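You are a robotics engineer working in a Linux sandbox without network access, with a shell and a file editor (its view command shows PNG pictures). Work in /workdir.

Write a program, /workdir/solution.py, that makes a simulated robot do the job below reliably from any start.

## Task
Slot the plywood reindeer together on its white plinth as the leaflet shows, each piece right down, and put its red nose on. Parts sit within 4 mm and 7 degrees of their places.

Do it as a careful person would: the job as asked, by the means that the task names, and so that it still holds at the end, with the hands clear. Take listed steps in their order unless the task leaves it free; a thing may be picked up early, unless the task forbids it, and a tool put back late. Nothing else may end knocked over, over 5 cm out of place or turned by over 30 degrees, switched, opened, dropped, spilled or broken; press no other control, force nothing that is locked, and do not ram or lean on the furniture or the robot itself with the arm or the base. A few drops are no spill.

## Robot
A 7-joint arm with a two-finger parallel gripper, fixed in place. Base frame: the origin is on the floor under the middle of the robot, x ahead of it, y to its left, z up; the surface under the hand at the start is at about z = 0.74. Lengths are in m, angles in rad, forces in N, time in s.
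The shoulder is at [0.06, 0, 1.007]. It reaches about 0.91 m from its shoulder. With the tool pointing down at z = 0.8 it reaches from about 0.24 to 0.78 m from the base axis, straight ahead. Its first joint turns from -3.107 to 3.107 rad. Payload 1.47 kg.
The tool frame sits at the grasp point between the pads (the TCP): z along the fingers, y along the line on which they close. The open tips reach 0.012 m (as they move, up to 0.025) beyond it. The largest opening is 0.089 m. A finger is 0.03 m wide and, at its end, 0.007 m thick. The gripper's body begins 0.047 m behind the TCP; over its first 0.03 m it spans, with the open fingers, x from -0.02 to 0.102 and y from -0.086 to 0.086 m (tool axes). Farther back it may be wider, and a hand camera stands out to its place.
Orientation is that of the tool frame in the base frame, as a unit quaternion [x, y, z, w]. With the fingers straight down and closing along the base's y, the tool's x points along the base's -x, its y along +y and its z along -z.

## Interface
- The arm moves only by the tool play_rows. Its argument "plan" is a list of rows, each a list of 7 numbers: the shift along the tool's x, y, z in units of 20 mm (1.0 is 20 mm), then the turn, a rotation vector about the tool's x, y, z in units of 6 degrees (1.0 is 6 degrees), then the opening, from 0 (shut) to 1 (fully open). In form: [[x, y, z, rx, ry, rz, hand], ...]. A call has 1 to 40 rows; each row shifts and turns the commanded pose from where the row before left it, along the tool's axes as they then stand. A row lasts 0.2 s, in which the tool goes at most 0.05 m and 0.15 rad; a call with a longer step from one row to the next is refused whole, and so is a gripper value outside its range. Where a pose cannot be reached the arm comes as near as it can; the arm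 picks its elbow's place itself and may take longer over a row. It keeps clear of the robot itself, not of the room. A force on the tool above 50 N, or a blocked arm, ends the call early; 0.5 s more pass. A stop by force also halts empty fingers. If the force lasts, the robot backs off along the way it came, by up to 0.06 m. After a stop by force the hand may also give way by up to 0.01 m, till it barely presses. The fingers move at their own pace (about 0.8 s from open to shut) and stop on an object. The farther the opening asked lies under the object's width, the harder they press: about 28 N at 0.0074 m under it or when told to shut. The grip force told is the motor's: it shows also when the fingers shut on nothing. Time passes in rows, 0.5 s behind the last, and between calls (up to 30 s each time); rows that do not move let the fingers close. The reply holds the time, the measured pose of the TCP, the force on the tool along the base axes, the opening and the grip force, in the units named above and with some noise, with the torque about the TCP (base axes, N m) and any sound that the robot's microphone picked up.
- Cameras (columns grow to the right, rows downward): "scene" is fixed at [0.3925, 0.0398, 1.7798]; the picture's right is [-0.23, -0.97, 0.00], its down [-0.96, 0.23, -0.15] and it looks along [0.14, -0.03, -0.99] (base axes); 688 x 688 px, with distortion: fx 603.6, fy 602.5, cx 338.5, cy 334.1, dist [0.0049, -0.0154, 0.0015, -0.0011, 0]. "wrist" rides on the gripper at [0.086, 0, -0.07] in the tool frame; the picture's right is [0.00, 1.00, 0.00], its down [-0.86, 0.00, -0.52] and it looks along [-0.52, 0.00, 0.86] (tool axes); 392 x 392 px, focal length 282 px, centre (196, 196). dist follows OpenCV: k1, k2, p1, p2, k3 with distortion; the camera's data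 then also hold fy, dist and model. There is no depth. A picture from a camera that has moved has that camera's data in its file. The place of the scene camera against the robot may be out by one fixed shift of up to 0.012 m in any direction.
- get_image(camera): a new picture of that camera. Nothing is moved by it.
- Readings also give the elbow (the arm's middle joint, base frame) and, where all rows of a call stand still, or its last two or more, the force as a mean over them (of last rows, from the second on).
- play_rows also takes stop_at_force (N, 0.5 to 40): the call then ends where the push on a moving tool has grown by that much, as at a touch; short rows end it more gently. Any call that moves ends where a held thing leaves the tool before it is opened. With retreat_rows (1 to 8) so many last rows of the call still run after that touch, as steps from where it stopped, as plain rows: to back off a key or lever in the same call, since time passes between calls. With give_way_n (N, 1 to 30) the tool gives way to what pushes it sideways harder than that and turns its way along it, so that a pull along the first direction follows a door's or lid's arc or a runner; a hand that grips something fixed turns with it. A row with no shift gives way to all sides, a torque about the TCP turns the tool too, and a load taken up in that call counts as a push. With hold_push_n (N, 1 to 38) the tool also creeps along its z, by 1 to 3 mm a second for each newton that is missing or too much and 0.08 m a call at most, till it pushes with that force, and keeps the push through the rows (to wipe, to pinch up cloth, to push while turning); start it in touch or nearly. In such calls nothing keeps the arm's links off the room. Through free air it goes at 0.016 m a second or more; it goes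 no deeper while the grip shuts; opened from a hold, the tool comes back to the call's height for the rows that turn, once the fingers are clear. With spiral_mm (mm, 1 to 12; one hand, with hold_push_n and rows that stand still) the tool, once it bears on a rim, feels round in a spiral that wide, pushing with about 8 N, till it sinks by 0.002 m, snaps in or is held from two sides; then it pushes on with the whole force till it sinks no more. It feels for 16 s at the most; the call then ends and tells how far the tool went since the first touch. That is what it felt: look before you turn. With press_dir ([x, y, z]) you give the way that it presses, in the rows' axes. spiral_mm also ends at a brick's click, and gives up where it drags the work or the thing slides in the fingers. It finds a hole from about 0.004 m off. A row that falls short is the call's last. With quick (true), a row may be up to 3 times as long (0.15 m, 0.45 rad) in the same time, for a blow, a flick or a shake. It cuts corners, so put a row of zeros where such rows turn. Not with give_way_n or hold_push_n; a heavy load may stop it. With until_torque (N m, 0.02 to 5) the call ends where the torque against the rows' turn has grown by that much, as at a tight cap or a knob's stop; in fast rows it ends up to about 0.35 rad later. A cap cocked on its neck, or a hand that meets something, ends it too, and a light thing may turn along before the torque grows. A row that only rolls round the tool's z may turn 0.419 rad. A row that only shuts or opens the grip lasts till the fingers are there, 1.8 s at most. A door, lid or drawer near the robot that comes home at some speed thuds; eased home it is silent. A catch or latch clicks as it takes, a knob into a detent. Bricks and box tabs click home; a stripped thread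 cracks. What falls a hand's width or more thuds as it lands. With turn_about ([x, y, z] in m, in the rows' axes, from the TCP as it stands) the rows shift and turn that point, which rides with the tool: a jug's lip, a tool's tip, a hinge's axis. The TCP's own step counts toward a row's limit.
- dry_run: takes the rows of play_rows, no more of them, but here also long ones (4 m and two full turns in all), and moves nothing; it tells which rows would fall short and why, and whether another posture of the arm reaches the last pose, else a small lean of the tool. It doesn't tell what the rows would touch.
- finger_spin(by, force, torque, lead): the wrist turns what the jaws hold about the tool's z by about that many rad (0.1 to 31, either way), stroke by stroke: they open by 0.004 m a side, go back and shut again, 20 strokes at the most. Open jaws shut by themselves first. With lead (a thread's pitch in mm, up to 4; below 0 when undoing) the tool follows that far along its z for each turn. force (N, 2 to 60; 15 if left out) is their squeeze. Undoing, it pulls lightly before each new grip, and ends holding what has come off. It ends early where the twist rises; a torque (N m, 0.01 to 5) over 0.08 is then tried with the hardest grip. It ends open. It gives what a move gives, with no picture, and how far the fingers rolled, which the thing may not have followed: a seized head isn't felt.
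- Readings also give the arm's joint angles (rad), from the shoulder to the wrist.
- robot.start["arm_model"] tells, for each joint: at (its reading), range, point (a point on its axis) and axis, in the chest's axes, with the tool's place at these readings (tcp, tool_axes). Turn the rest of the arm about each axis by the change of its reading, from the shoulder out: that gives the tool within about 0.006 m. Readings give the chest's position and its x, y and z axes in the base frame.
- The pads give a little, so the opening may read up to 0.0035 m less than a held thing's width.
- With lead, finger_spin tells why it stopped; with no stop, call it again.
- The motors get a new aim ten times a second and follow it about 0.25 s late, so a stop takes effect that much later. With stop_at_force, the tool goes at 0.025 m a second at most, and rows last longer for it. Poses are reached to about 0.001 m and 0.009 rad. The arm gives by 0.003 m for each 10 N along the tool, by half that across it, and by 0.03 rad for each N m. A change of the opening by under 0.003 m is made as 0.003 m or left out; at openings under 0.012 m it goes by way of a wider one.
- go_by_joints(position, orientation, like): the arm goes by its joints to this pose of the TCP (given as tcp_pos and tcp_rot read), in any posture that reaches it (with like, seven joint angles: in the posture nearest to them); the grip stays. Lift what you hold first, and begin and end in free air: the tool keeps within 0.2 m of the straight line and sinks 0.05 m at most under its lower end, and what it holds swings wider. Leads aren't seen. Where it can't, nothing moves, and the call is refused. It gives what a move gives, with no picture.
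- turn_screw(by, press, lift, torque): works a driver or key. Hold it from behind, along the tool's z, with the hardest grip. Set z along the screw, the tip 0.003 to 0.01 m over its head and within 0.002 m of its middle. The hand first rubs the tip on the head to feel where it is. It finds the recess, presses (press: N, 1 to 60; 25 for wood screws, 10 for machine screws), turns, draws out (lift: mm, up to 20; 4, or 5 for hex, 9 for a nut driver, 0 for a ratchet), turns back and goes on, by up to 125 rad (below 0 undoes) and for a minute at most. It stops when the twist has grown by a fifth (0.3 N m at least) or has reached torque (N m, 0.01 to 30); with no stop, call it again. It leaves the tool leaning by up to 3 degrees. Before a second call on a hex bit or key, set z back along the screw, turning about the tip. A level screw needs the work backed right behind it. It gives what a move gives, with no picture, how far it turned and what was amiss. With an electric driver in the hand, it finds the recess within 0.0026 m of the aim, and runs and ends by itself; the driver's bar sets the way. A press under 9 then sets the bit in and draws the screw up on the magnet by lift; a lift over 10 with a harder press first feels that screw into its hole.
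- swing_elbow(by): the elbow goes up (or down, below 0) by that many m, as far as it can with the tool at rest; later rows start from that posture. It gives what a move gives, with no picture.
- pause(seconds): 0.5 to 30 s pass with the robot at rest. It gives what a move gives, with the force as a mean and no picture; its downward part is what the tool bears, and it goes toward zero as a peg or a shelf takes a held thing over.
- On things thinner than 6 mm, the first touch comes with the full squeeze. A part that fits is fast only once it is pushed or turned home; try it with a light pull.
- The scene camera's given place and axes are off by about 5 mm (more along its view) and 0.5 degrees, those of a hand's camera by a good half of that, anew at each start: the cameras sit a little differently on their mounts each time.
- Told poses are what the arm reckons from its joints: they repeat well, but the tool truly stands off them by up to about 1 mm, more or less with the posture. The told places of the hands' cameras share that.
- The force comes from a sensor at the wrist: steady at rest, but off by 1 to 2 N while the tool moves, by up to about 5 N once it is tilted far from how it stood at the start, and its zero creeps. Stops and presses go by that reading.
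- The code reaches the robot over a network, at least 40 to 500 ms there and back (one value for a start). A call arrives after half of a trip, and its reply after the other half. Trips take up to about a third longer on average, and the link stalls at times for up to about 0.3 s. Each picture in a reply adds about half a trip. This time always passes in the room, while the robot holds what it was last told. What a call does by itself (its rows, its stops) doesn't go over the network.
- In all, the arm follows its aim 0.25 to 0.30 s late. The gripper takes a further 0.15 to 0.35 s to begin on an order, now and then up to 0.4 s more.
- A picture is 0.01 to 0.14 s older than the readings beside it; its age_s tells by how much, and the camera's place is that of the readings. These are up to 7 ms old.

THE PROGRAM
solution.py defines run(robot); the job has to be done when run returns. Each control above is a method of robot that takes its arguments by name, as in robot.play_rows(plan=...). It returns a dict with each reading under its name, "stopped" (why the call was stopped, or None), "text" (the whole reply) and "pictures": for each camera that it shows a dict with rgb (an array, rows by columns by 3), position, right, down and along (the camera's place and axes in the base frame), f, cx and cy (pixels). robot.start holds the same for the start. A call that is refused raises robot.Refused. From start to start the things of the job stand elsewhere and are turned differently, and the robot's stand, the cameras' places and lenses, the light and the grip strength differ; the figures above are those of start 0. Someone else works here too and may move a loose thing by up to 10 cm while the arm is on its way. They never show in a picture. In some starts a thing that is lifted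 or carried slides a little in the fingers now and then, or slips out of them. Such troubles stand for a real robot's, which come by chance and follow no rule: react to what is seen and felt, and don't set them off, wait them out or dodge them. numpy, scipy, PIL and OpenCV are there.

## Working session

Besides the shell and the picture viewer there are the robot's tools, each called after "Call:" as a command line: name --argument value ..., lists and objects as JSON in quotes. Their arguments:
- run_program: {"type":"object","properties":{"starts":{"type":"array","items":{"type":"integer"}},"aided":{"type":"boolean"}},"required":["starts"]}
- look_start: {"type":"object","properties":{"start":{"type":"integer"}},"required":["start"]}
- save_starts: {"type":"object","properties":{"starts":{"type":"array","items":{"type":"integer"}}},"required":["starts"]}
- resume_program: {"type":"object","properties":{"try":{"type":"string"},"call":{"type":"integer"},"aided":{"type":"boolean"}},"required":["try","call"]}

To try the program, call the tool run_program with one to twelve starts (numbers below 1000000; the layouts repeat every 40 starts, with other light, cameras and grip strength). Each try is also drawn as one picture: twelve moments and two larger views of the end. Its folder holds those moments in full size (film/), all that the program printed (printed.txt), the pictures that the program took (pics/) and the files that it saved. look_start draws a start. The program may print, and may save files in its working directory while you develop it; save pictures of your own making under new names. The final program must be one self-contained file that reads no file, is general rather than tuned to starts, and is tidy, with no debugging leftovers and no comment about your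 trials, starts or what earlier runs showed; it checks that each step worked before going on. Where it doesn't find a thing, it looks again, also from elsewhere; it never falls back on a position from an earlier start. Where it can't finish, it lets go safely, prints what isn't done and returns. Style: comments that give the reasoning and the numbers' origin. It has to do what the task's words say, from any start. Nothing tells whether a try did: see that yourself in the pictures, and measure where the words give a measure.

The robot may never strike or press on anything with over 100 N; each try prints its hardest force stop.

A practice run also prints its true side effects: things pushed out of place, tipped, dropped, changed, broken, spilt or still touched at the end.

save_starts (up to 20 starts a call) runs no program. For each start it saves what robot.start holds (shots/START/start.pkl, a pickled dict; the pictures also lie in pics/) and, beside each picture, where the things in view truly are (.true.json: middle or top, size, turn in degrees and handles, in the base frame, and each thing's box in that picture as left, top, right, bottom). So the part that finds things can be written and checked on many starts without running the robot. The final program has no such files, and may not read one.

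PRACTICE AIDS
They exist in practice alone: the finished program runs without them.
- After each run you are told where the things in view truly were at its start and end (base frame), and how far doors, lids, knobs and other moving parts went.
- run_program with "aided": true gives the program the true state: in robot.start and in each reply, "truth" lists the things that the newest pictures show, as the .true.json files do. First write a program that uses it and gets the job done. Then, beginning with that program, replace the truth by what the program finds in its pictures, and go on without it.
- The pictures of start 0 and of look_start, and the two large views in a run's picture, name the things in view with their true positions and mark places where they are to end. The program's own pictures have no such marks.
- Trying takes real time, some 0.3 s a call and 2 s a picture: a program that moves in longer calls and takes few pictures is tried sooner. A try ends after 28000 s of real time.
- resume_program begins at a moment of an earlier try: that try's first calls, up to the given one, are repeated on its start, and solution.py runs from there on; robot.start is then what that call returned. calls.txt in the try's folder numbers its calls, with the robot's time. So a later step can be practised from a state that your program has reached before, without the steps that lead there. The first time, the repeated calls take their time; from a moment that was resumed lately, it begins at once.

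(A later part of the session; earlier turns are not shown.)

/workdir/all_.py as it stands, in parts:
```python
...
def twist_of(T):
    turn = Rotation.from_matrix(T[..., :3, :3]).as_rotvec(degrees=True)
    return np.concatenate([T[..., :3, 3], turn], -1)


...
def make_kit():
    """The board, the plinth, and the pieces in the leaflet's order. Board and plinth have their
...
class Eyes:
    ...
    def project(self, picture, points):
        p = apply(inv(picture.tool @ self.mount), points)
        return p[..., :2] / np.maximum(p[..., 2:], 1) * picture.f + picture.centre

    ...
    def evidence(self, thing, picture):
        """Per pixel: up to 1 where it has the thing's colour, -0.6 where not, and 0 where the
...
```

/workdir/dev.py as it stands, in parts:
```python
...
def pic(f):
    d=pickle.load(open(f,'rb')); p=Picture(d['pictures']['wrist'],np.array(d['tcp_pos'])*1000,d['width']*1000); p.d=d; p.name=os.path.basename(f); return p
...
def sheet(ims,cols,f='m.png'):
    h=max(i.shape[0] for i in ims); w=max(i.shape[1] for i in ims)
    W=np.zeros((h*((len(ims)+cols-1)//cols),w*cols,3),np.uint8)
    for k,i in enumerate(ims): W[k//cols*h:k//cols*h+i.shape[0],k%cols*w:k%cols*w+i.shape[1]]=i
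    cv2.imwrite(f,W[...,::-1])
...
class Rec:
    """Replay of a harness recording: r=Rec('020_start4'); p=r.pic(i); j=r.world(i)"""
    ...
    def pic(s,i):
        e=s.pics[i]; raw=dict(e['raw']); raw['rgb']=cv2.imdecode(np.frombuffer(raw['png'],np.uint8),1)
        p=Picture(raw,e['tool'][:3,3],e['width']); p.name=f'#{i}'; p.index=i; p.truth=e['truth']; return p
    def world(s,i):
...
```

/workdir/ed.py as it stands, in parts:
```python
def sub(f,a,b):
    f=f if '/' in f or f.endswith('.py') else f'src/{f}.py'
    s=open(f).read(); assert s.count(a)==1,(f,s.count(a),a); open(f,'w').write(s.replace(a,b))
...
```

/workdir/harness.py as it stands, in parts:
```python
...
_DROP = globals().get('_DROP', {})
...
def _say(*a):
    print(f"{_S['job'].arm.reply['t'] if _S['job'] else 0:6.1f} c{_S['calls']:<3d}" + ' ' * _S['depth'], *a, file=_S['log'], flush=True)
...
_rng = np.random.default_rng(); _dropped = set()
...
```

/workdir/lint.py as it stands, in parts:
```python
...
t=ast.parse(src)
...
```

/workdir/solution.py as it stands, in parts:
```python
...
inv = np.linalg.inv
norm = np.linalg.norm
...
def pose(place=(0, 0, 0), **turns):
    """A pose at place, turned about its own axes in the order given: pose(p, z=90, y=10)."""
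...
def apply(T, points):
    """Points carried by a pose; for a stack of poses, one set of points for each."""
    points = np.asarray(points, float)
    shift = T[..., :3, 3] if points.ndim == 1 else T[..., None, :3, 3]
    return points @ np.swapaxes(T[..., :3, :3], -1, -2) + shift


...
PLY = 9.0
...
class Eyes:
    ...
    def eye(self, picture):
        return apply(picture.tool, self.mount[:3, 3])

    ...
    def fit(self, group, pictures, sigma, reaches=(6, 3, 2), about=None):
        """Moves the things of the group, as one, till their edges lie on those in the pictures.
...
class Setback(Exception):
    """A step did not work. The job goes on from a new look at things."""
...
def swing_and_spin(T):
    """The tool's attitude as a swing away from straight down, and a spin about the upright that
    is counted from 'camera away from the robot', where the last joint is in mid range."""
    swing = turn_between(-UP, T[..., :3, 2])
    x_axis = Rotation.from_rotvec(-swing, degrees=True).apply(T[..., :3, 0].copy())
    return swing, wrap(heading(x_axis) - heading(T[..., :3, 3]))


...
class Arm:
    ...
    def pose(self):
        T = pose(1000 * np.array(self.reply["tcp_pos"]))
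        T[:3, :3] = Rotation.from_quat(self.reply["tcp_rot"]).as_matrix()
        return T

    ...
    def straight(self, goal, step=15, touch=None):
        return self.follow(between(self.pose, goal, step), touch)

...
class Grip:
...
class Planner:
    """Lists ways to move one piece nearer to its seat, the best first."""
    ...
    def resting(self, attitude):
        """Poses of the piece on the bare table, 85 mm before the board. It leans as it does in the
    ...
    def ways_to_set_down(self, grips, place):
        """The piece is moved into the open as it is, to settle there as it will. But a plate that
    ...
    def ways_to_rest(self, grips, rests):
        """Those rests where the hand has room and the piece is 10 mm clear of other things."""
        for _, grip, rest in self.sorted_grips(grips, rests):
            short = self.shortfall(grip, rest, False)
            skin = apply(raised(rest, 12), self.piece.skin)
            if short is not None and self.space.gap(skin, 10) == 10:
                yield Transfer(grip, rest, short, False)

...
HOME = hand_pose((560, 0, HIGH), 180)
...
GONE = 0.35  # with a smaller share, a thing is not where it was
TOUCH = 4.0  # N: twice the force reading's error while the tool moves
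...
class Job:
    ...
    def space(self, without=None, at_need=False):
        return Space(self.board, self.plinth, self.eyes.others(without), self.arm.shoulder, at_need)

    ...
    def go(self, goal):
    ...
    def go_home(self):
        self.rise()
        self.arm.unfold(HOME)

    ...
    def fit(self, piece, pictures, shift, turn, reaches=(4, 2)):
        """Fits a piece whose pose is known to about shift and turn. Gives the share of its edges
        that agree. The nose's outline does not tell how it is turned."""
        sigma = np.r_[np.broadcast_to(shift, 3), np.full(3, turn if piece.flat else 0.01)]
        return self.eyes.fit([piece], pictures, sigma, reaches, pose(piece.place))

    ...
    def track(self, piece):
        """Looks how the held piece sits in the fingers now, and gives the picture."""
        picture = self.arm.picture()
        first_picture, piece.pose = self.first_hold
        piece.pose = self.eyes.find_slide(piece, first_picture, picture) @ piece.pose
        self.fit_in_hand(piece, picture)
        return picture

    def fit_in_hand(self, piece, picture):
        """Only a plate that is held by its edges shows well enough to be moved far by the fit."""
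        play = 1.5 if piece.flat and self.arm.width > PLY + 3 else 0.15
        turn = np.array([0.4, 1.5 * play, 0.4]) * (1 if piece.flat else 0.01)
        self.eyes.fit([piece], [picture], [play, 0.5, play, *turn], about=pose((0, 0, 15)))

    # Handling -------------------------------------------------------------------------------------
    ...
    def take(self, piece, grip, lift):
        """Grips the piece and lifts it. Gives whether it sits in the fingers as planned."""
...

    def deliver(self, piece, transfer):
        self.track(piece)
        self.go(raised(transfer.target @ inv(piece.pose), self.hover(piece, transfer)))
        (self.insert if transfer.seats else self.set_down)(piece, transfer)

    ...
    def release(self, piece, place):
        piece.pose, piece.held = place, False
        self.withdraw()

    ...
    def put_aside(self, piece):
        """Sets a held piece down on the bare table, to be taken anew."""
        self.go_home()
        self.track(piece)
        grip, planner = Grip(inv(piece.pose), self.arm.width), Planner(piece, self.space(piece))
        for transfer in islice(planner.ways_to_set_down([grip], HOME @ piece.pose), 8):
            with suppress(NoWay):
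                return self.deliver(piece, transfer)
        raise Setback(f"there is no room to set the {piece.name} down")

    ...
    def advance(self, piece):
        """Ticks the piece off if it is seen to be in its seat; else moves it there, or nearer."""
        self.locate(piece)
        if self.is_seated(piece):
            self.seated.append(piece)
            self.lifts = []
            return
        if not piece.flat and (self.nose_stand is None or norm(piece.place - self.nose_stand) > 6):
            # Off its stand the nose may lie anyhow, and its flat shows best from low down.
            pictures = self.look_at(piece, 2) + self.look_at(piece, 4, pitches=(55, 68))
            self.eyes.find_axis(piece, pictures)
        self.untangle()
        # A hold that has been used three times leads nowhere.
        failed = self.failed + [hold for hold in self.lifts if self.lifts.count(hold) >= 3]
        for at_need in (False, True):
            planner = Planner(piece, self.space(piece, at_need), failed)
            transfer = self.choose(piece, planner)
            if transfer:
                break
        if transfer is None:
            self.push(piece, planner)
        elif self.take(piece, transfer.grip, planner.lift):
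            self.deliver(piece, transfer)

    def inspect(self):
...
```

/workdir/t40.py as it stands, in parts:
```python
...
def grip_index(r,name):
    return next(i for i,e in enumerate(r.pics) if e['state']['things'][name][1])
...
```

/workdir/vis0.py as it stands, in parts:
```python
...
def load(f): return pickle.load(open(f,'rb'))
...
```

View /workdir/m.png

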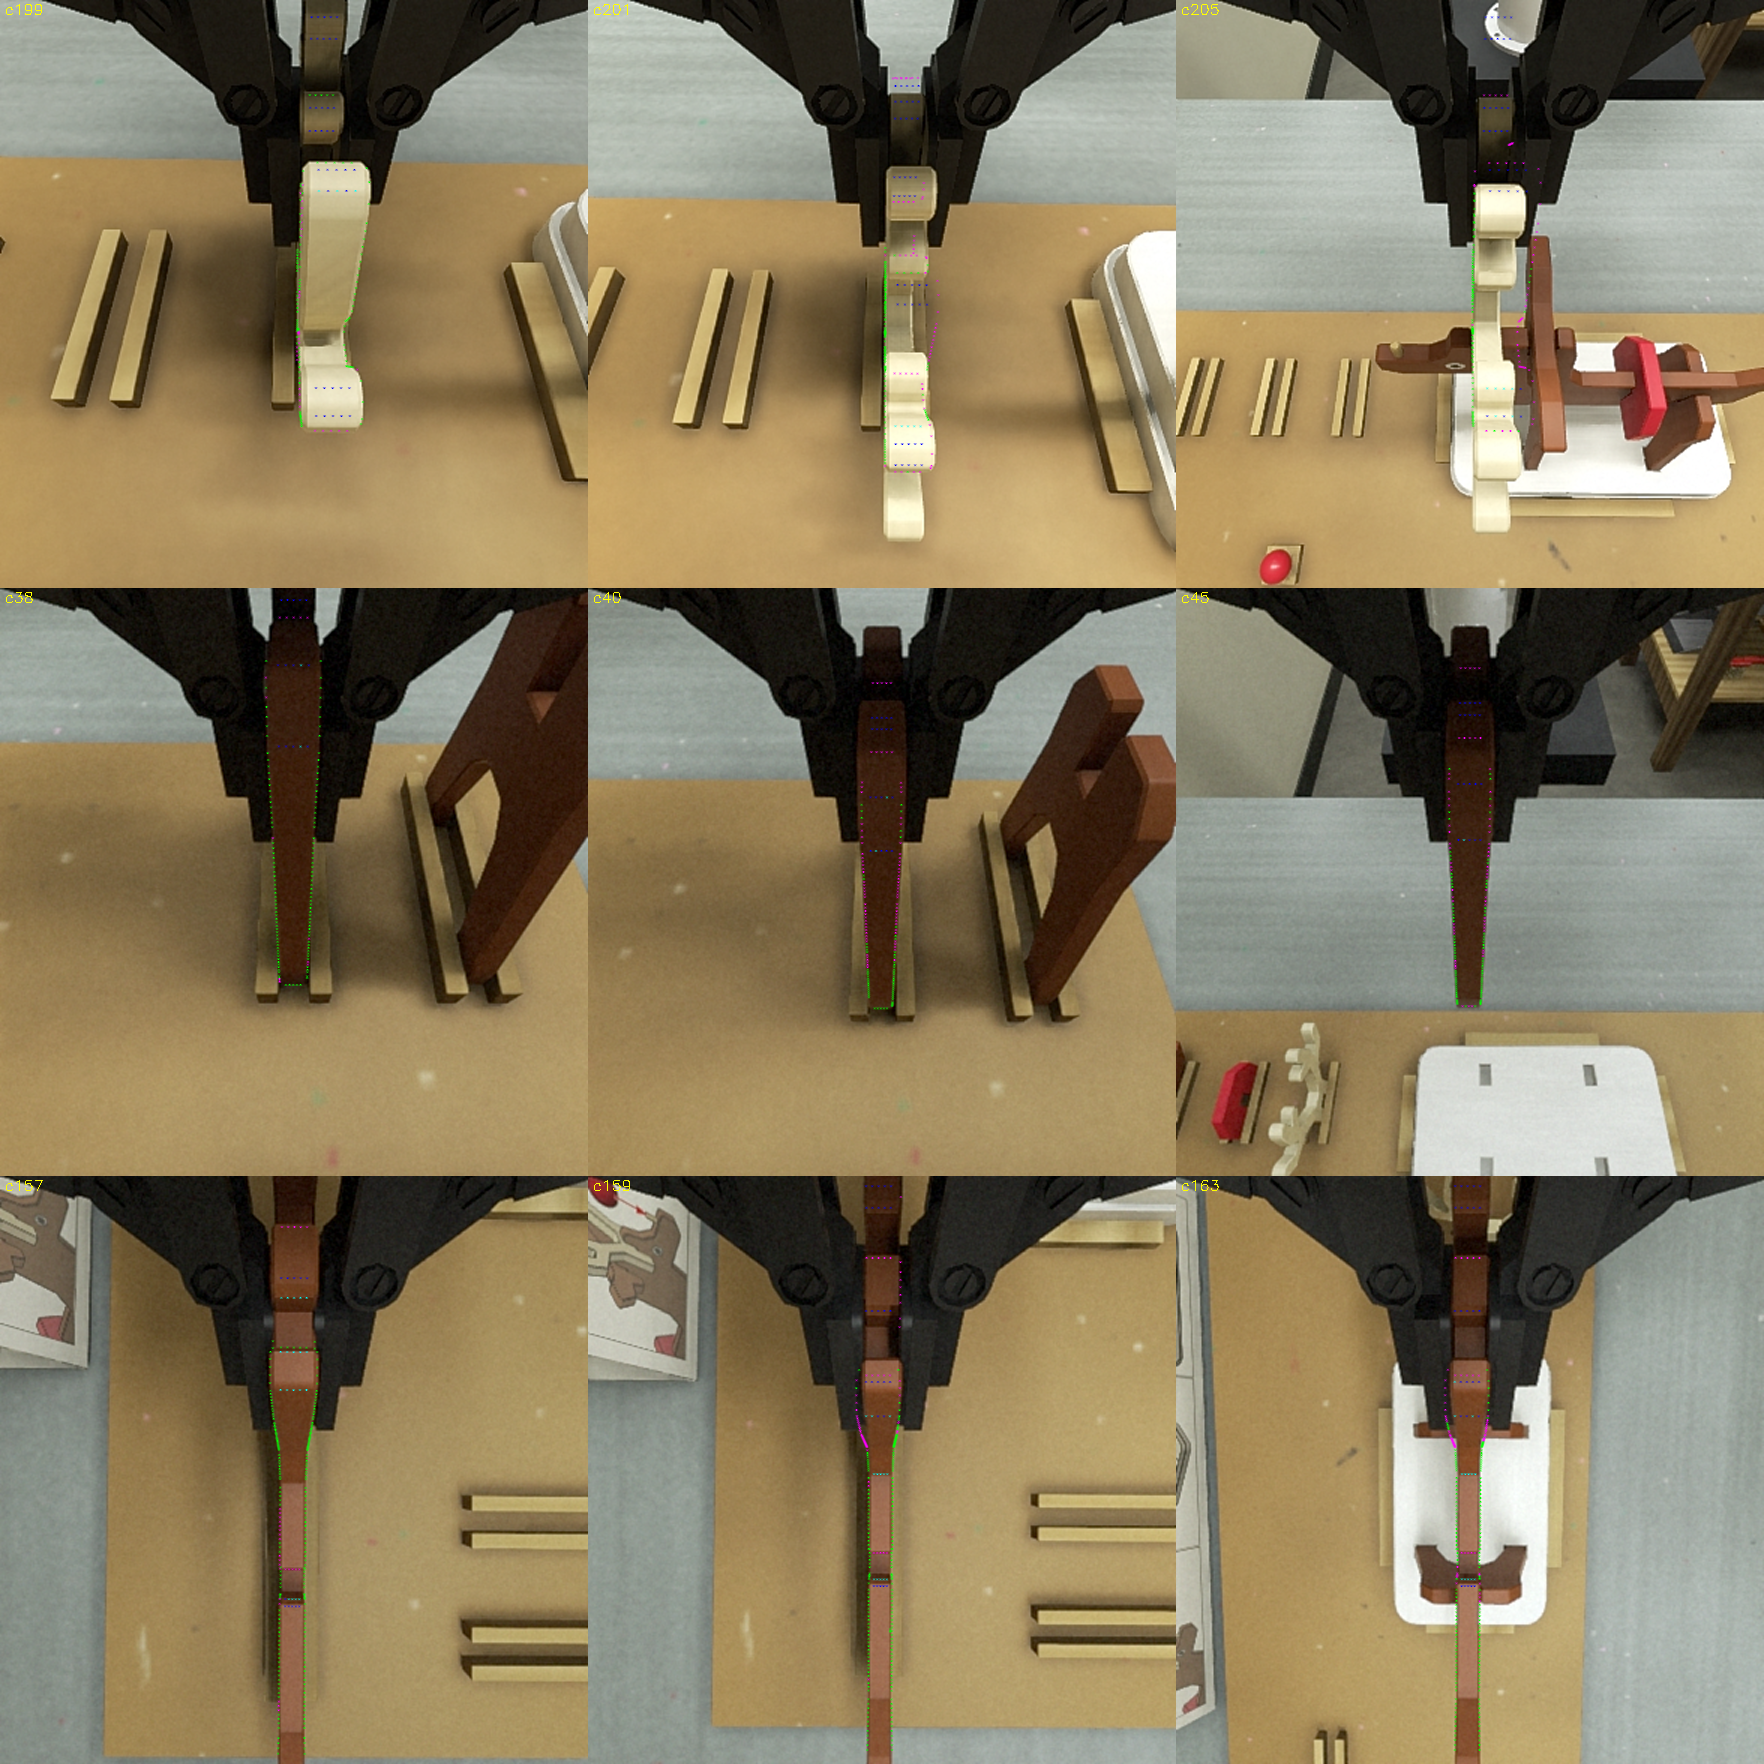

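```bash
cd /workdir && cat ed.py | head -20 && python3 - <<'EOF'
from ed import *
sub('f_job','''        self.eyes.fit([piece], [picture], [play, 0.5, play, *turn], about=pose((0, 0, 15)))
''','''        return self.eyes.fit([piece], [picture], [play, 0.5, play, *turn], about=pose((0, 0, 15)))

    def has_slid(self, piece):
        """Whether the held piece no longer looks as it should, or some point of it has slid by over
        8 mm. Farther than that, a slide is not measured well enough to find a slot."""
        before = apply(piece.pose, piece.skin)
        agreement = self.fit_in_hand(piece, self.track(piece))
        return agreement < GONE or norm(apply(piece.pose, piece.skin) - before, axis=1).max() > 8
''')
sub('f_job','''    def deliver(self, piece, transfer):
        self.track(piece)
        self.go(''','''    def move(self, piece, transfer, lift):
        """Takes the piece to the transfer's target. But one that stood upright, and slides far as it
        is lifted, is let down again where it stood, to be taken anew."""
        place, grip = piece.pose, transfer.grip
        may_return = grip.width == PLY and place[2, 2] > 0.99 and self.lifts.count(grip.hold) < 2
        if not self.take(piece, grip, lift):
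            return
        if self.has_slid(piece) and may_return:
            self.arm.straight(pose(-lift) @ self.arm.pose, 3, touch=TOUCH)
            self.release(piece, place)
        else:
            self.deliver(piece, transfer)

    def deliver(self, piece, transfer):
        self.go(''')
sub('f_job','''        elif self.take(piece, transfer.grip, planner.lift):
            self.deliver(piece, transfer)
''','''        else:
            self.move(piece, transfer, planner.lift)
''')
sub('f_job','''        """Sets a held piece down on the bare table, to be taken anew."""
        self.go_home()
        self.track(piece)
        grip, planner = Grip(inv(piece.pose), self.arm.width), Planner(piece, self.space(piece))
        for transfer in islice(planner.ways_to_set_down([grip], HOME @ piece.pose), 8):
''','''        """Sets a held piece down on the bare table, upright if that can be, to be taken anew."""
        self.go_home()
        self.track(piece)
        grips, planner = [Grip(inv(piece.pose), self.arm.width)], Planner(piece, self.space(piece))
        stands = [transfer for transfer in planner.ways_to_rest(grips, planner.resting(pose()))
                  if transfer.short == 0]
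        for transfer in (*stands[:3], *planner.ways_to_set_down(grips, HOME @ piece.pose)):
''')
EOF
cat >> harness.py <<'EOF'
# forced code paths
_has_slid = Job.has_slid
def _has_slid2(self, piece):
    out = _has_slid(self, piece)
    if out: _say('HAS SLID')
    if _rng.random() < _DROP.get('fakeslide', 0): _say('FAKE SLIDE'); return True
    return out
Job.has_slid = _has_slid2
_insert = Job.insert
def _insert2(self, piece, transfer):
    if _rng.random() < _DROP.get('fakemiss', 0): raise Setback(f'fake miss {piece.name}')
    return _insert(self, piece, transfer)
Job.insert = _insert2
EOF
cat mk.py; python3 mk.py && awk 'length>100' solution.py; python3 lint.py
cat > t41.py <<'EOF'
from dev import *
from t40 import grip_index
for run in ('040_start148','040_start140'):
  r=Rec(run)
  for name in ('front legs','body','saddle','ears','antlers','nose'):
    i=grip_index(r,name); j=r.world(i); piece=j.by[name]
    t0=time.time()
    grips, planner = [Grip(inv(piece.pose), j.arm.width)], Planner(piece, j.space(piece))
    stands = [t for t in planner.ways_to_rest(grips, planner.resting(pose())) if t.short == 0]
    t1=time.time(); rest=list(planner.ways_to_set_down(grips, HOME @ piece.pose))
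    T=stands[0].target@grips[0].pose if stands else np.eye(4)
    print(name,len(stands),len(rest),round(t1-t0,1),round(time.time()-t1,1),T[:3,3],swing_and_spin(T))
EOF
python3 t41.py
```

```text
def sub(f,a,b):
    f=f if '/' in f or f.endswith('.py') else f'src/{f}.py'
    s=open(f).read(); assert s.count(a)==1,(f,s.count(a),a); open(f,'w').write(s.replace(a,b))
def between_marks(f,a,b,new):
    f=f if '/' in f or f.endswith('.py') else f'src/{f}.py'
    s=open(f).read(); assert s.count(a)==1,(f,s.count(a),a); i=s.index(a); j=s.index(b,i) if b else len(s); open(f,'w').write(s[:i]+new+s[j:])
import sys,pickle,base64
PARTS=['a_geom','b_kit','c_vision','d_arm','e_plan','f_job']
s=''.join(open(f'/workdir/src/{p}.py').read() for p in PARTS)
for extra in sys.argv[1:]:
    if extra.endswith('.py'): s+=open(extra).read()
    elif '@' in extra:
        run,call=extra.split('@'); d=pickle.load(open(f'/workdir/runs/{run}/rec.pkl','rb'))
        st=next(e['state'] for e in d['pics'] if e['call']>int(call))
        import numpy as np
        def plain(x):
            if isinstance(x,np.ndarray): return x.tolist()
            if isinstance(x,dict): return {k:plain(v) for k,v in x.items()}
            if isinstance(x,(list,tuple)): return [plain(v) for v in x]
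            return x.item() if isinstance(x,np.generic) else x
        s+='\n_RESUME = %r\n'%(plain(dict(st,shoulder=d['shoulder'],call=int(call))),)
    else: s+='\n_DROP = dict(%s)\n'%extra
compile(s,'solution.py','exec'); open('/workdir/solution.py','w').write(s)
        """Takes the piece to the transfer's target. But one that stood upright, and slides far as it
missing attr Piece middle 418
front legs 108 2 0.4 0.0 [ 402.1  -289.7   806.26] (array([ 0.,  0., -0.]), np.float64(5.7717523671252025))
body 84 2 0.5 0.0 [417.09 325.29 785.72] (array([-0.,  0.,  0.]), np.float64(7.049531752583732))
saddle 100 2 0.7 0.0 [427.63  10.38 778.39] (array([ 0., 10., -0.]), np.float64(-1.390538536275841))
ears 109 2 0.7 0.0 [418.29 326.49 776.98] (array([-0.,  0.,  0.]), np.float64(7.026998026925725))
antlers 107 2 0.6 0.0 [383.08 299.35 797.93] (array([-0.,  0.,  0.]), np.float64(-8.005197328861499))
nose 106 2 0.8 0.0 [401.75 310.03 767.11] (array([-0., -0.,  0.]), np.float64(1.4628428883121387))
front legs 108 2 0.5 0.0 [453.33 210.27 806.95] (array([-0.,  0.,  0.]), np.float64(5.116805541198659))
body 77 4 0.4 0.0 [421.52  92.26 839.01] (array([-21.21, -21.21,   0.  ]), np.float64(-57.346242261122114))
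saddle 101 2 0.7 0.0 [479.15  60.31 778.21] (array([-0., 10.,  0.]), np.float64(-7.173854721532223))
ears 108 2 0.7 0.0 [ 473.62 -251.24  777.31] (array([ 0.,  0., -0.]), np.float64(-2.055564743099552))
antlers 107 2 0.6 0.0 [438.   344.98 797.03] (array([-0.,  0.,  0.]), np.float64(6.775098319257609))
nose 105 2 0.8 0.0 [453.58 360.48 767.28] (array([-0., -0.,  0.]), np.float64(-3.55960727369677))
```

```bash
cd /workdir && python3 - <<'EOF'
from ed import *
sub('f_job','''        """Takes the piece to the transfer's target. But one that stood upright, and slides far as it
        is lifted, is let down again where it stood, to be taken anew."""''','''        """Takes the piece to the transfer's target. But one that stood upright and slides far as it
        is lifted is let down again where it stood, to be taken anew; twice at most for one hold."""''')
EOF
python3 mk.py && awk 'length>100' solution.py; python3 mk.py "fakeslide=0.3,fakemiss=0.3" harness.py
```

```text
(no output)
```

Call:
run_program --starts '[140,148,20,27,22,34]' --aided true

```text
start 140: the program ran to its end; ended at 2329 s after 1323 calls; force stops 0; side effects: none; picture: runs/041_start140/film.png
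truly, at the start (base frame, m): pair of reindeer legs middle [0.617, 0.385, 0.8], turned -90.0 degrees; pair of reindeer legs middle [0.617, 0.325, 0.8], turned -90.0 degrees; reindeer body middle [0.747, 0.312, 0.812], turned -90.0 degrees; reindeer saddle middle [0.617, -0.195, 0.772], turned -90.0 degrees; reindeer ears middle [0.617, -0.26, 0.764], turned -90.0 degrees; reindeer antlers middle [0.617, -0.13, 0.794], turned -90.0 degrees; reindeer nose middle [0.737, -0.165, 0.766], turned -90.0 degrees
truly, at the end (base frame, m): pair of reindeer legs middle [0.632, 0.105, 0.814], turned -90.0 degrees; pair of reindeer legs middle [0.632, 0.015, 0.814], turned -90.0 degrees; reindeer body middle [0.632, 0.038, 0.884], turned -90.0 degrees; reindeer saddle middle [0.632, 0.068, 0.865], turned -90.0 degrees; reindeer ears middle [0.632, 0.001, 0.94], turned -90.0 degrees; reindeer antlers middle [0.632, -0.024, 0.967], turned -90.0 degrees; reindeer nose middle [0.632, -0.062, 0.934], turned -98.0 degrees; reindeer plinth middle [0.632, 0.06, 0.762], turned -90.0 degrees
Setback: fake miss front legs
Setback: fake miss front legs
Setback: fake miss front legs
Setback: fake miss hind legs
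Setback: fake miss hind legs
Setback: fake miss nose
Setback: fake miss nose
Setback: fake miss nose
Setback: fake miss nose
Setback: the piece slipped out of the fingers
The reindeer is finished.

start 148: the program ran to its end; ended at 2461 s after 1395 calls; force stops 0; side effects: none; picture: runs/041_start148/film.png
truly, at the start (base frame, m): pair of reindeer legs middle [0.567, 0.335, 0.8], turned -90.0 degrees; pair of reindeer legs middle [0.567, 0.275, 0.8], turned -90.0 degrees; reindeer body middle [0.697, 0.262, 0.812], turned -90.0 degrees; reindeer saddle middle [0.567, -0.245, 0.772], turned -90.0 degrees; reindeer ears middle [0.567, -0.31, 0.764], turned -90.0 degrees; reindeer antlers middle [0.567, -0.18, 0.794], turned -90.0 degrees; reindeer nose middle [0.687, -0.215, 0.766], turned -90.0 degrees; reindeer plinth middle [0.582, 0.01, 0.762], turned -90.0 degrees; reindeer work board middle [0.637, 0.01, 0.752], turned -90.0 degrees
truly, at the end (base frame, m): pair of reindeer legs middle [0.581, 0.055, 0.814], turned -90.0 degrees; pair of reindeer legs middle [0.582, -0.035, 0.814], turned -90.0 degrees; reindeer body middle [0.582, -0.013, 0.884], turned -89.0 degrees; reindeer saddle middle [0.582, 0.018, 0.865], turned -90.0 degrees; reindeer ears middle [0.582, -0.05, 0.94], turned 90.0 degrees; reindeer antlers middle [0.583, -0.074, 0.967], turned -89.0 degrees; reindeer nose middle [0.583, -0.113, 0.934], turned 58.0 degrees; reindeer plinth middle [0.581, 0.01, 0.762], turned -90.0 degrees; reindeer work board middle [0.637, 0.01, 0.752], turned -90.0 degrees
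Setback: fake miss front legs
Setback: the piece slipped out of the fingers
Setback: the piece slipped out of the fingers
Setback: the piece slipped out of the fingers
Setback: there is no room to take the body
Setback: lost sight of the body
Setback: the piece slipped out of the fingers
Setback: fake miss body
Setback: fake miss body
Setback: the piece slipped out of the fingers
Setback: the piece slipped out of the fingers
Setback: fake miss nose
Setback: there is no room to take the body
Setback: there is no room to take the body
Setback: there is no room to take the body
Setback: there is no room to take the body
Setback: there is no room to take the body
Setback: there is no room to take the body
Setback: there is no room to take the body
Setback: there is no room to take the body
Not done. Not in place: body

start 20: the program ran to its end; ended at 1610 s after 841 calls; force stops 0; side effects: none; picture: runs/041_start20/film.png
truly, at the start (base frame, m): pair of reindeer legs middle [0.617, 0.385, 0.8], turned -90.0 degrees; pair of reindeer legs middle [0.617, 0.325, 0.8], turned -90.0 degrees; reindeer body middle [0.747, 0.312, 0.812], turned -90.0 degrees; reindeer saddle middle [0.617, -0.195, 0.772], turned -90.0 degrees; reindeer ears middle [0.617, -0.26, 0.764], turned -90.0 degrees; reindeer antlers middle [0.617, -0.13, 0.794], turned -90.0 degrees; reindeer nose middle [0.737, -0.165, 0.766], turned -90.0 degrees
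truly, at the end (base frame, m): pair of reindeer legs middle [0.632, 0.105, 0.814], turned -90.0 degrees; pair of reindeer legs middle [0.632, 0.015, 0.814], turned -90.0 degrees; reindeer body middle [0.632, 0.037, 0.884], turned -90.0 degrees; reindeer saddle middle [0.632, 0.067, 0.865], turned -90.0 degrees; reindeer ears middle [0.632, -0.001, 0.94], turned -90.0 degrees; reindeer antlers middle [0.482, 0.314, 0.744], turned -46.0 degrees; reindeer nose middle [0.737, -0.165, 0.766], turned -90.0 degrees; reindeer plinth middle [0.632, 0.06, 0.762], turned -90.0 degrees
Setback: fake miss front legs
Setback: fake miss front legs
Setback: the piece slipped out of the fingers
Setback: fake miss body
Setback: fake miss body
Setback: fake miss ears
Setback: fake miss antlers
Setback: the piece slipped out of the fingers
Setback: cannot find the antlers
Setback: cannot find the antlers
Setback: cannot find the antlers
Setback: cannot find the antlers
Setback: cannot find the antlers
Setback: cannot find the antlers
Setback: cannot find the antlers
Not done. Not in place: antlers, nose

start 27: the program ran to its end; ended at 1154 s after 613 calls; force stops 0; side effects: none; picture: runs/041_start27/film.png
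truly, at the start (base frame, m): pair of reindeer legs middle [0.617, 0.335, 0.8], turned -90.0 degrees; pair of reindeer legs middle [0.617, 0.275, 0.8], turned -90.0 degrees; reindeer body middle [0.747, 0.262, 0.812], turned -90.0 degrees; reindeer saddle middle [0.617, -0.245, 0.772], turned -90.0 degrees; reindeer ears middle [0.617, -0.31, 0.764], turned -90.0 degrees; reindeer antlers middle [0.617, -0.18, 0.794], turned -90.0 degrees; reindeer nose middle [0.737, -0.215, 0.766], turned -90.0 degrees; reindeer plinth middle [0.632, 0.01, 0.762], turned -90.0 degrees; reindeer work board middle [0.687, 0.01, 0.752], turned -90.0 degrees
truly, at the end (base frame, m): pair of reindeer legs middle [0.633, 0.055, 0.814], turned -90.0 degrees; pair of reindeer legs middle [0.632, -0.035, 0.814], turned -90.0 degrees; reindeer body middle [0.632, -0.012, 0.884], turned -90.0 degrees; reindeer saddle middle [0.632, 0.019, 0.865], turned -90.0 degrees; reindeer ears middle [0.632, -0.05, 0.94], turned -90.0 degrees; reindeer antlers middle [0.633, -0.074, 0.967], turned -90.0 degrees; reindeer nose middle [0.633, -0.112, 0.934], turned 159.0 degrees; reindeer plinth middle [0.632, 0.01, 0.762], turned -90.0 degrees
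Setback: fake miss front legs
Setback: the piece slipped out of the fingers
Setback: the piece slipped out of the fingers
Setback: the fingers met something on their way in
The reindeer is finished.

start 22: the program ran to its end; ended at 776 s after 486 calls; force stops 0; side effects: none; picture: runs/041_start22/film.png
truly, at the start (base frame, m): pair of reindeer legs middle [0.617, 0.385, 0.8], turned -90.0 degrees; pair of reindeer legs middle [0.617, 0.325, 0.8], turned -90.0 degrees; reindeer body middle [0.747, 0.312, 0.812], turned -90.0 degrees; reindeer saddle middle [0.617, -0.195, 0.772], turned -90.0 degrees; reindeer ears middle [0.617, -0.26, 0.764], turned -90.0 degrees; reindeer antlers middle [0.617, -0.13, 0.794], turned -90.0 degrees; reindeer nose middle [0.737, -0.165, 0.766], turned -90.0 degrees
truly, at the end (base frame, m): pair of reindeer legs middle [0.632, 0.104, 0.814], turned -90.0 degrees; pair of reindeer legs middle [0.632, 0.014, 0.814], turned -90.0 degrees; reindeer body middle [0.632, 0.036, 0.884], turned -90.0 degrees; reindeer saddle middle [0.632, 0.067, 0.865], turned -90.0 degrees; reindeer ears middle [0.632, -0.001, 0.94], turned -90.0 degrees; reindeer antlers middle [0.633, -0.025, 0.967], turned -90.0 degrees; reindeer nose middle [0.633, -0.064, 0.934], turned -154.0 degrees; reindeer plinth middle [0.632, 0.059, 0.762], turned -90.0 degrees
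Setback: fake miss front legs
Setback: fake miss saddle
Setback: fake miss antlers
The reindeer is finished.

start 34: the program ran to its end; ended at 676 s after 403 calls; force stops 0; side effects: none; picture: runs/041_start34/film.png
truly, at the start (base frame, m): pair of reindeer legs middle [0.567, 0.335, 0.8], turned -90.0 degrees; pair of reindeer legs middle [0.567, 0.275, 0.8], turned -90.0 degrees; reindeer body middle [0.697, 0.262, 0.812], turned -90.0 degrees; reindeer saddle middle [0.567, -0.245, 0.772], turned -90.0 degrees; reindeer ears middle [0.567, -0.31, 0.764], turned -90.0 degrees; reindeer antlers middle [0.567, -0.18, 0.794], turned -90.0 degrees; reindeer nose middle [0.687, -0.215, 0.766], turned -90.0 degrees; reindeer plinth middle [0.582, 0.01, 0.762], turned -90.0 degrees; reindeer work board middle [0.637, 0.01, 0.752], turned -90.0 degrees
truly, at the end (base frame, m): pair of reindeer legs middle [0.581, 0.054, 0.814], turned -89.0 degrees; pair of reindeer legs middle [0.581, -0.036, 0.814], turned -89.0 degrees; reindeer body middle [0.581, -0.014, 0.884], turned -89.0 degrees; reindeer saddle middle [0.581, 0.017, 0.865], turned -89.0 degrees; reindeer ears middle [0.581, -0.051, 0.94], turned -89.0 degrees; reindeer antlers middle [0.582, -0.075, 0.967], turned -89.0 degrees; reindeer nose middle [0.582, -0.114, 0.934], turned -147.0 degrees; reindeer plinth middle [0.581, 0.009, 0.762], turned -89.0 degrees; reindeer work board middle [0.636, 0.01, 0.752], turned -90.0 degrees
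Setback: fake miss body
The reindeer is finished.
```

```bash
cd /workdir && python3 mk.py; n=$(grep -n "inspect" runs/041_start148/log.txt | head -1 | cut -d: -f1); sed -n "$((n-6)),$((n+45))p" runs/041_start148/log.txt | sed 's/  */ /g' | cut -c1-190
```

```text
1860.5 c1151 look_at(nose, 2) -> [#285 #286] 
1860.5 c1151 fit plinth++++++ [#285 #286] 0.89 moved[-0.1 0.3 -0.6 0.1 -0.1 0.2]
1860.5 c1151 fit body [#285 #286] 0.94 moved[-0.1 -0.1 0. 0.1 0.1 0.1]
1860.5 c1151 fit nose [#285 #286] 0.98 moved[ 0.5 0.3 -0.4 0. -0. 0. ]
1860.5 c1151 locate -> None nose: [ 583.6 -111.9 935.2] yaw-74.6 tilt0.2 err[0.6 1.1 1.2] T:yaw58.0 tilt0
1860.5 c1151 is_seated(nose) -> True 
1860.5 c1151 inspect()
1877.2 c1160 look_at(body, 3) -> [#287 #288 #289] 
1877.2 c1160 fit plinth+++++++ [#287 #288 #289] 0.85 moved[ 0.1 -0.6 -0.4 -0. -0.1 -0.1]
1877.2 c1160 fit body [#287 #288 #289] 0.92 moved[ 0. 0.4 0.2 -0.3 -0. -0.1]
1877.2 c1160 fit front legs [#287 #288 #289] 0.96 moved[-0. 0.5 0.2 -0.3 0.2 -0.2]
1877.2 c1160 is_seated(front legs) -> True 
1877.2 c1160 fit hind legs [#287 #288 #289] 0.95 moved[ 0.2 -0.6 0.1 -0. 0.2 -0.8]
1877.2 c1160 is_seated(hind legs) -> True 
1877.2 c1160 fit body [#287 #288 #289] 0.92 moved[-0.1 0.1 0.3 -0. 0. -0. ]
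1877.2 c1160 is_seated(body) -> False 
1877.2 c1160 fit saddle [#287 #288 #289] 1.00 moved[-0.1 -0.5 0. 0.4 -0.3 0.1]
1877.2 c1160 is_seated(saddle) -> True 
1877.2 c1160 fit ears [#287 #288 #289] 0.85 moved[-0.1 0. 0.1 -0.1 0. 0.5]
1877.2 c1160 is_seated(ears) -> True 
1877.2 c1160 fit antlers [#287 #288 #289] 0.86 moved[ 0.4 0.6 0.1 -0.2 -0. 0.5]
1877.2 c1160 is_seated(antlers) -> True 
1877.2 c1160 fit nose [#287 #288 #289] 0.99 moved[-0. -0.1 0.3 0. 0. 0. ]
1877.2 c1160 is_seated(nose) -> True 
1877.2 c1160 inspect -> False (1.4s) 
1877.2 c1160 locate(body)
1887.0 c1166 look_at(body, 2) -> [#290 #291] 
1887.0 c1166 fit plinth++++++ [#290 #291] 0.82 moved[ 0.3 -0.2 0. 0.1 -0. -0.1]
1887.0 c1166 fit body [#290 #291] 0.94 moved[ 0.1 0.1 0.2 0. 0.1 -0.1]
1887.0 c1166 locate -> None body: [582.2 -12.8 885.7] yaw-89.4 tilt0.1 err[0.2 0.2 1.7] T:yaw-89.0 tilt0
1887.0 c1166 is_seated(body) -> False 
1887.0 c1166 choose(body) -> None (18.3s) 
1887.0 c1166 choose(body) -> None (17.2s) 
1887.0 c1166 push(body, planner)
1919.1 c1167 grip(0) -> None 0.0
1919.1 c1167 push RAISED Setback('there is no room to take the body')
1921.2 c1168 look_round()
1927.7 c1172 grip(88.80) -> None 88.8
1952.9 c1192 survey() -> [#292 #293 #294 #295 #296 #297] 
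1952.9 c1192 fit plinth++++++ [#292 #293 #294 #295 #296 #297] 0.83 moved[-1.4 -0.2 -0.1 -0.1 -0. -0. ]
1952.9 c1192 fit body [#292 #293 #294 #295 #296 #297] 0.94 moved[-1.2 -0.6 -0.3 -0.2 -0.2 0.1]
1952.9 c1192 fit front legs [#292 #293 #294 #295 #296 #297] 0.91 moved[-0.2 -0.1 -0.7 -0.1 -0.2 -0.2]
1952.9 c1192 fit hind legs [#292 #293 #294 #295 #296 #297] 0.99 moved[-0.3 -0. -0.4 0.3 0.1 0.1]
1952.9 c1192 fit antlers [#292 #293 #294 #295 #296 #297] 0.89 moved[-0.1 -0.1 -0.3 0.3 -0.1 0.3]
1952.9 c1192 fit saddle [#292 #293 #294 #295 #296 #297] 0.97 moved[ 0. 0.1 -0.2 0.1 -0.1 0.1]
1952.9 c1192 fit ears [#292 #293 #294 #295 #296 #297] 0.94 moved[ 0. 0.3 -0.2 1.2 -0.3 0.1]
1952.9 c1192 fit nose [#292 #293 #294 #295 #296 #297] 1.00 moved[ 0.2 -0.2 -0.1 0. -0. 0. ]
1952.9 c1192 locate(body)
1963.5 c1198 look_at(body, 2) -> [#298 #299] 
1963.5 c1198 fit plinth++++++ [#298 #299] 0.85 moved[ 1.3 0.2 0. 0.1 0. -0. ]
1963.5 c1198 fit body [#298 #299] 0.94 moved[ 0.1 0.1 -0.1 0. -0. -0. ]
1963.5 c1198 locate -> None body: [582.2 -12.7 885.6] yaw-89.4 tilt0.1 err[0.2 0.3 1.6] T:yaw-89.0 tilt0
```

```bash
cd /workdir && n=$(grep -n "fake miss antlers" runs/041_start20/log.txt | head -1 | cut -d: -f1); n=${n:-$(grep -n "put_aside(antlers" runs/041_start20/log.txt | head -1 | cut -d: -f1)}; sed -n "$n,\$p" runs/041_start20/log.txt | sed 's/  */ /g' | grep -v -E "fit (front|hind|body|saddle|ears|nose|plinth)" | cut -c1-190 | head -70
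```

```text
1181.5 c601 put_aside(antlers)
1186.3 c605 fit antlers [#147] 0.84 moved[ 0.1 -0.1 0. 0. -0.1 0. ]
1186.3 c605 track(antlers) -> #147 slid[ 0.1 -0.1 0. ] [ 0. -0.1 0. ] antlers*: [ 582.8 -0.5 1089. ] yaw179.7 tilt0.7 err[-0.2 -0.5 2. ] T:yaw-90.0 tilt0
1192.6 c607 set_down(antlers, <REST grip(w9 c0 tip[22.1 0. 31.1] z[ -0. -0. -10.]) to [435. 344.2 798.4] spin7 lean1>)
1192.6 c608 fit antlers [#148] 0.94 moved[ 0.2 -0. 0.1 -0. -0.2 0. ]
1192.6 c608 track(antlers) -> #148 slid[ 0.2 -0. 0.1] [-0. -0.2 0. ] antlers*: [448.7 358.3 825.8] yaw-134.8 tilt0.7 err[-0.3 0.3 1.8] T:yaw-45.0 tilt0
1195.3 c609 guarded False off [0.5 0.3 0.1] [ 0.5 -0.1 -0.5]
1198.5 c610 guarded False off [-0.3 -0.1 0.5] [ 0.3 0. -0.4]
1198.5 c610 release(antlers, [449.9 360.1 742.4] spin-125 lean179)
1200.6 c611 grip(17.80) -> None 17.7
1203.4 c612 look_round()
1212.9 c616 grip(88.80) -> None 88.4
1243.3 c636 survey() -> [#149 #150 #151 #152 #153 #154] 
1243.3 c636 fit antlers [#149 #150 #151 #152 #153 #154] 0.91 moved[-2.3 -1.4 -0.2 0.2 0. 0. ]
1243.3 c636 locate(antlers)
1254.9 c642 look_at(antlers, 2) -> [#155 #156] 
1254.9 c642 fit antlers [#155 #156] 0.91 moved[-0. 0.3 0. 0. 0.1 0.3]
1254.9 c642 locate -> None antlers: [450.3 360.2 787.8] yaw-135.0 tilt0.5 err[0.3 0.2 2.8] T:yaw-45.0 tilt0
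1254.9 c642 is_seated(antlers) -> False 
1254.9 c643 choose(antlers) -> <SEAT grip(w9 c0 tip[-22. 0. 32.] z[ 0. 0. -10.]) to [652.2 -25.5 980. ] spin2 lean0> 
1254.9 c643 take(antlers, grip(w9 c0 tip[-22. 0. 32.] z[ 0. 0. -10.]), [ 0. 0. 25.])
1258.2 c644 grip(18.00) -> None 18.4
1263.0 c647 fit antlers [#157] 0.90 moved[ 0.1 -0.1 -0. -0. 0.1 -0.1]
1269.7 c649 guarded False off [-0.2 -0.4 -0.4] [ 0.3 0.1 -0.4]
1271.5 c650 grip(0) -> None 9.2
1271.5 c651 fit antlers [#158] 0.64 moved[ 0. 0. -0. 0. -0. 0.]
1274.6 c652 take -> True 
1274.6 c653 fit antlers [#159] 0.62 moved[ 0. 0. -0. 0. -0. 0.]
1274.6 c653 track(antlers) -> #159 slid[ 0. 0. -0.] [ 0. -0. 0.] antlers*: [450.8 359.8 812.6] yaw-135.0 tilt0.2 err[0.8 0.8 2.6] T:yaw-45.0 tilt0
1274.6 c653 fit antlers [#159] 0.64 moved[ 0. 0. -0. 0. -0. 0.]
1274.6 c653 FAKE SLIDE
1278.5 c654 guarded False off [0. 0.5 0.3] [ 0. -0.3 1. ]
1278.5 c654 release(antlers, [450. 360.5 742.4] spin-148 lean179)
1280.1 c655 grip(17.80) -> None 17.7
1282.9 c656 locate(antlers)
1289.3 c659 grip(88.80) -> None 88.7
1295.4 c663 look_at(antlers, 2) -> [#160 #161] 
1295.4 c663 fit antlers [#160 #161] 0.90 moved[ 0.4 -0.2 0.2 -0.1 0. 0. ]
1295.4 c663 locate -> None antlers: [450.7 360. 787.9] yaw-134.9 tilt0.6 err[0.7 0. 2.9] T:yaw-45.0 tilt1
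1295.4 c663 is_seated(antlers) -> False 
1295.4 c664 choose(antlers) -> <SEAT grip(w9 c0 tip[-22. 0. 32.] z[ 0. 0. -10.]) to [652.2 -25.5 980. ] spin2 lean0> 
1295.4 c664 take(antlers, grip(w9 c0 tip[-22. 0. 32.] z[ 0. 0. -10.]), [ 0. 0. 25.])
1298.6 c665 grip(18.00) -> None 18.0
1302.7 c668 fit antlers [#162] 0.76 moved[-0. -0.2 0. 0. 0. 0.1]
1309.1 c670 guarded False off [ 0.4 -0.6 -0.1] [ 0.2 0.1 -0.3]
1311.0 c671 grip(0) -> None 9.2
1311.0 c672 fit antlers [#163] 0.67 moved[ 0. -0.1 0. 0.1 -0. 0.1]
1314.1 c673 take -> True 
1314.1 c674 fit antlers [#164] 0.59 moved[ 0. 0.1 -0. 0.1 -0. 0.1]
1314.1 c674 track(antlers) -> #164 slid[ 0. 0.1 -0. ] [ 0.1 -0. 0.1] antlers*: [450.8 359.2 813.1] yaw-134.4 tilt0.3 err[0.8 0.2 2.1] T:yaw-44.0 tilt1
1314.1 c674 fit antlers [#164] 0.61 moved[ 0. 0. -0. 0. -0. 0.]
1314.1 c676 !stopped stopped in row 5: the held thing left the tool; the commanded pose is now the measured one [ 0.4 0. -0.7]
1319.7 c677 look_round()
1327.0 c681 grip(88.80) -> None 88.4
1360.1 c701 survey() -> [#165 #166 #167 #168 #169 #170] 
1360.1 c701 search(antlers, [#165 #166 #167 #168 #169 #170]) -> 0.00 (3.1s) antlers: ?
1360.1 c701 locate(antlers)
1360.1 c701 locate RAISED Setback('cannot find the antlers')
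1360.1 c701 look_round()
1368.7 c704 grip(88.80) -> None 88.4
1400.2 c724 survey() -> [#171 #172 #173 #174 #175 #176] 
1400.2 c724 search(antlers, [#171 #172 #173 #174 #175 #176]) -> 0.00 (3.1s) antlers: ?
1400.2 c724 locate(antlers)
1400.2 c724 locate RAISED Setback('cannot find the antlers')
1400.2 c724 look_round()
1409.6 c727 grip(88.80) -> None 88.4
1440.6 c747 survey() -> [#177 #178 #179 #180 #181 #182] 
1440.6 c747 search(antlers, [#177 #178 #179 #180 #181 #182]) -> 0.00 (3.1s) antlers: ?
1440.6 c747 locate(antlers)
1440.6 c747 locate RAISED Setback('cannot find the antlers')
```

```bash
cd /workdir && cat > t42.py <<'EOF'
from dev import *
r=Rec('041_start20'); j=r.world(165); a=j.by['antlers']; print(j.eyes.white)
ims=[]
for i in (167,168,169,170):
    p=r.pic(i); ims.append(p.rgb.astype(np.uint8))
for i in (167,168,169,170):
    p=r.pic(i); e=j.eyes.evidence(a,p); ims.append(np.dstack([np.clip(128+127*e,0,255)]*3).astype(np.uint8))
    q=j.eyes.project(p,np.array([[482,314,749.]]))[0]; print(q)
sheet([cv2.resize(i,None,fx=1.2,fy=1.2) for i in ims],4)
EOF
python3 t42.py
cat > t43.py <<'EOF'
from dev import *
board,plinth,pieces=make_kit(); by={p.name:p for p in [plinth,*pieces]}
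out={p.name:[] for p in pieces}; fin={p.name:[] for p in pieces}
def err(st,p):
    E=inv(st['things'][p.parent.name][0]@p.seat@p.twins)@st['things'][p.name][0]
    s=apply(E,p.middle)-p.middle; k=norm(twist_of(E)[:,3:],axis=1).argmin(); return s[k,2],norm(s[k])
for f in sorted(glob.glob('runs/0[34]*/rec.pkl')):
    if int(f[5:8])<32: continue
    d=pickle.load(open(f,'rb')); seen=set()
    for st in [e['state'] for e in d['pics']]+[d['final']]:
        for n in st['seated']:
            if n not in seen and st['things'][n][0] is not None: seen.add(n); out[n].append(err(st,by[n]))
    for n in d['final']['seated']: fin[n].append(err(d['final'],by[n]))
for n in out:
    for t,v in (('first',out),('final',fin)):
        a=np.array(v[n]); print(n,t,len(a),'z mean %.2f sd %.2f max %.2f | norm max %.2f'%(a[:,0].mean(),a[:,0].std(),a[:,0].max(),a[:,1].max()))
EOF
python3 t43.py
```

```text
[0.03 0.12]
[-53.15 189.37]
[ 47.58 264.51]
[148.97 189.9 ]
[250.32 266.52]
front legs first 52 z mean 0.52 sd 0.35 max 1.37 | norm max 1.46
front legs final 52 z mean 0.21 sd 0.53 max 1.38 | norm max 1.42
hind legs first 52 z mean 0.10 sd 0.39 max 1.19 | norm max 1.58
hind legs final 52 z mean -0.01 sd 0.50 max 1.30 | norm max 1.58
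body first 52 z mean 0.42 sd 0.47 max 1.34 | norm max 1.80
body final 51 z mean 0.16 sd 0.51 max 1.36 | norm max 1.51
saddle first 45 z mean 0.61 sd 0.32 max 1.27 | norm max 1.35
saddle final 45 z mean 0.26 sd 0.32 max 1.29 | norm max 1.36
ears first 44 z mean -0.26 sd 0.21 max 0.24 | norm max 1.10
ears final 44 z mean -0.27 sd 0.07 max -0.05 | norm max 1.04
antlers first 42 z mean 0.49 sd 0.22 max 1.05 | norm max 1.22
antlers final 42 z mean 0.68 sd 0.13 max 0.94 | norm max 1.22
nose first 40 z mean -0.35 sd 0.31 max 0.44 | norm max 1.46
nose final 40 z mean -0.18 sd 0.23 max 0.21 | norm max 1.83
```

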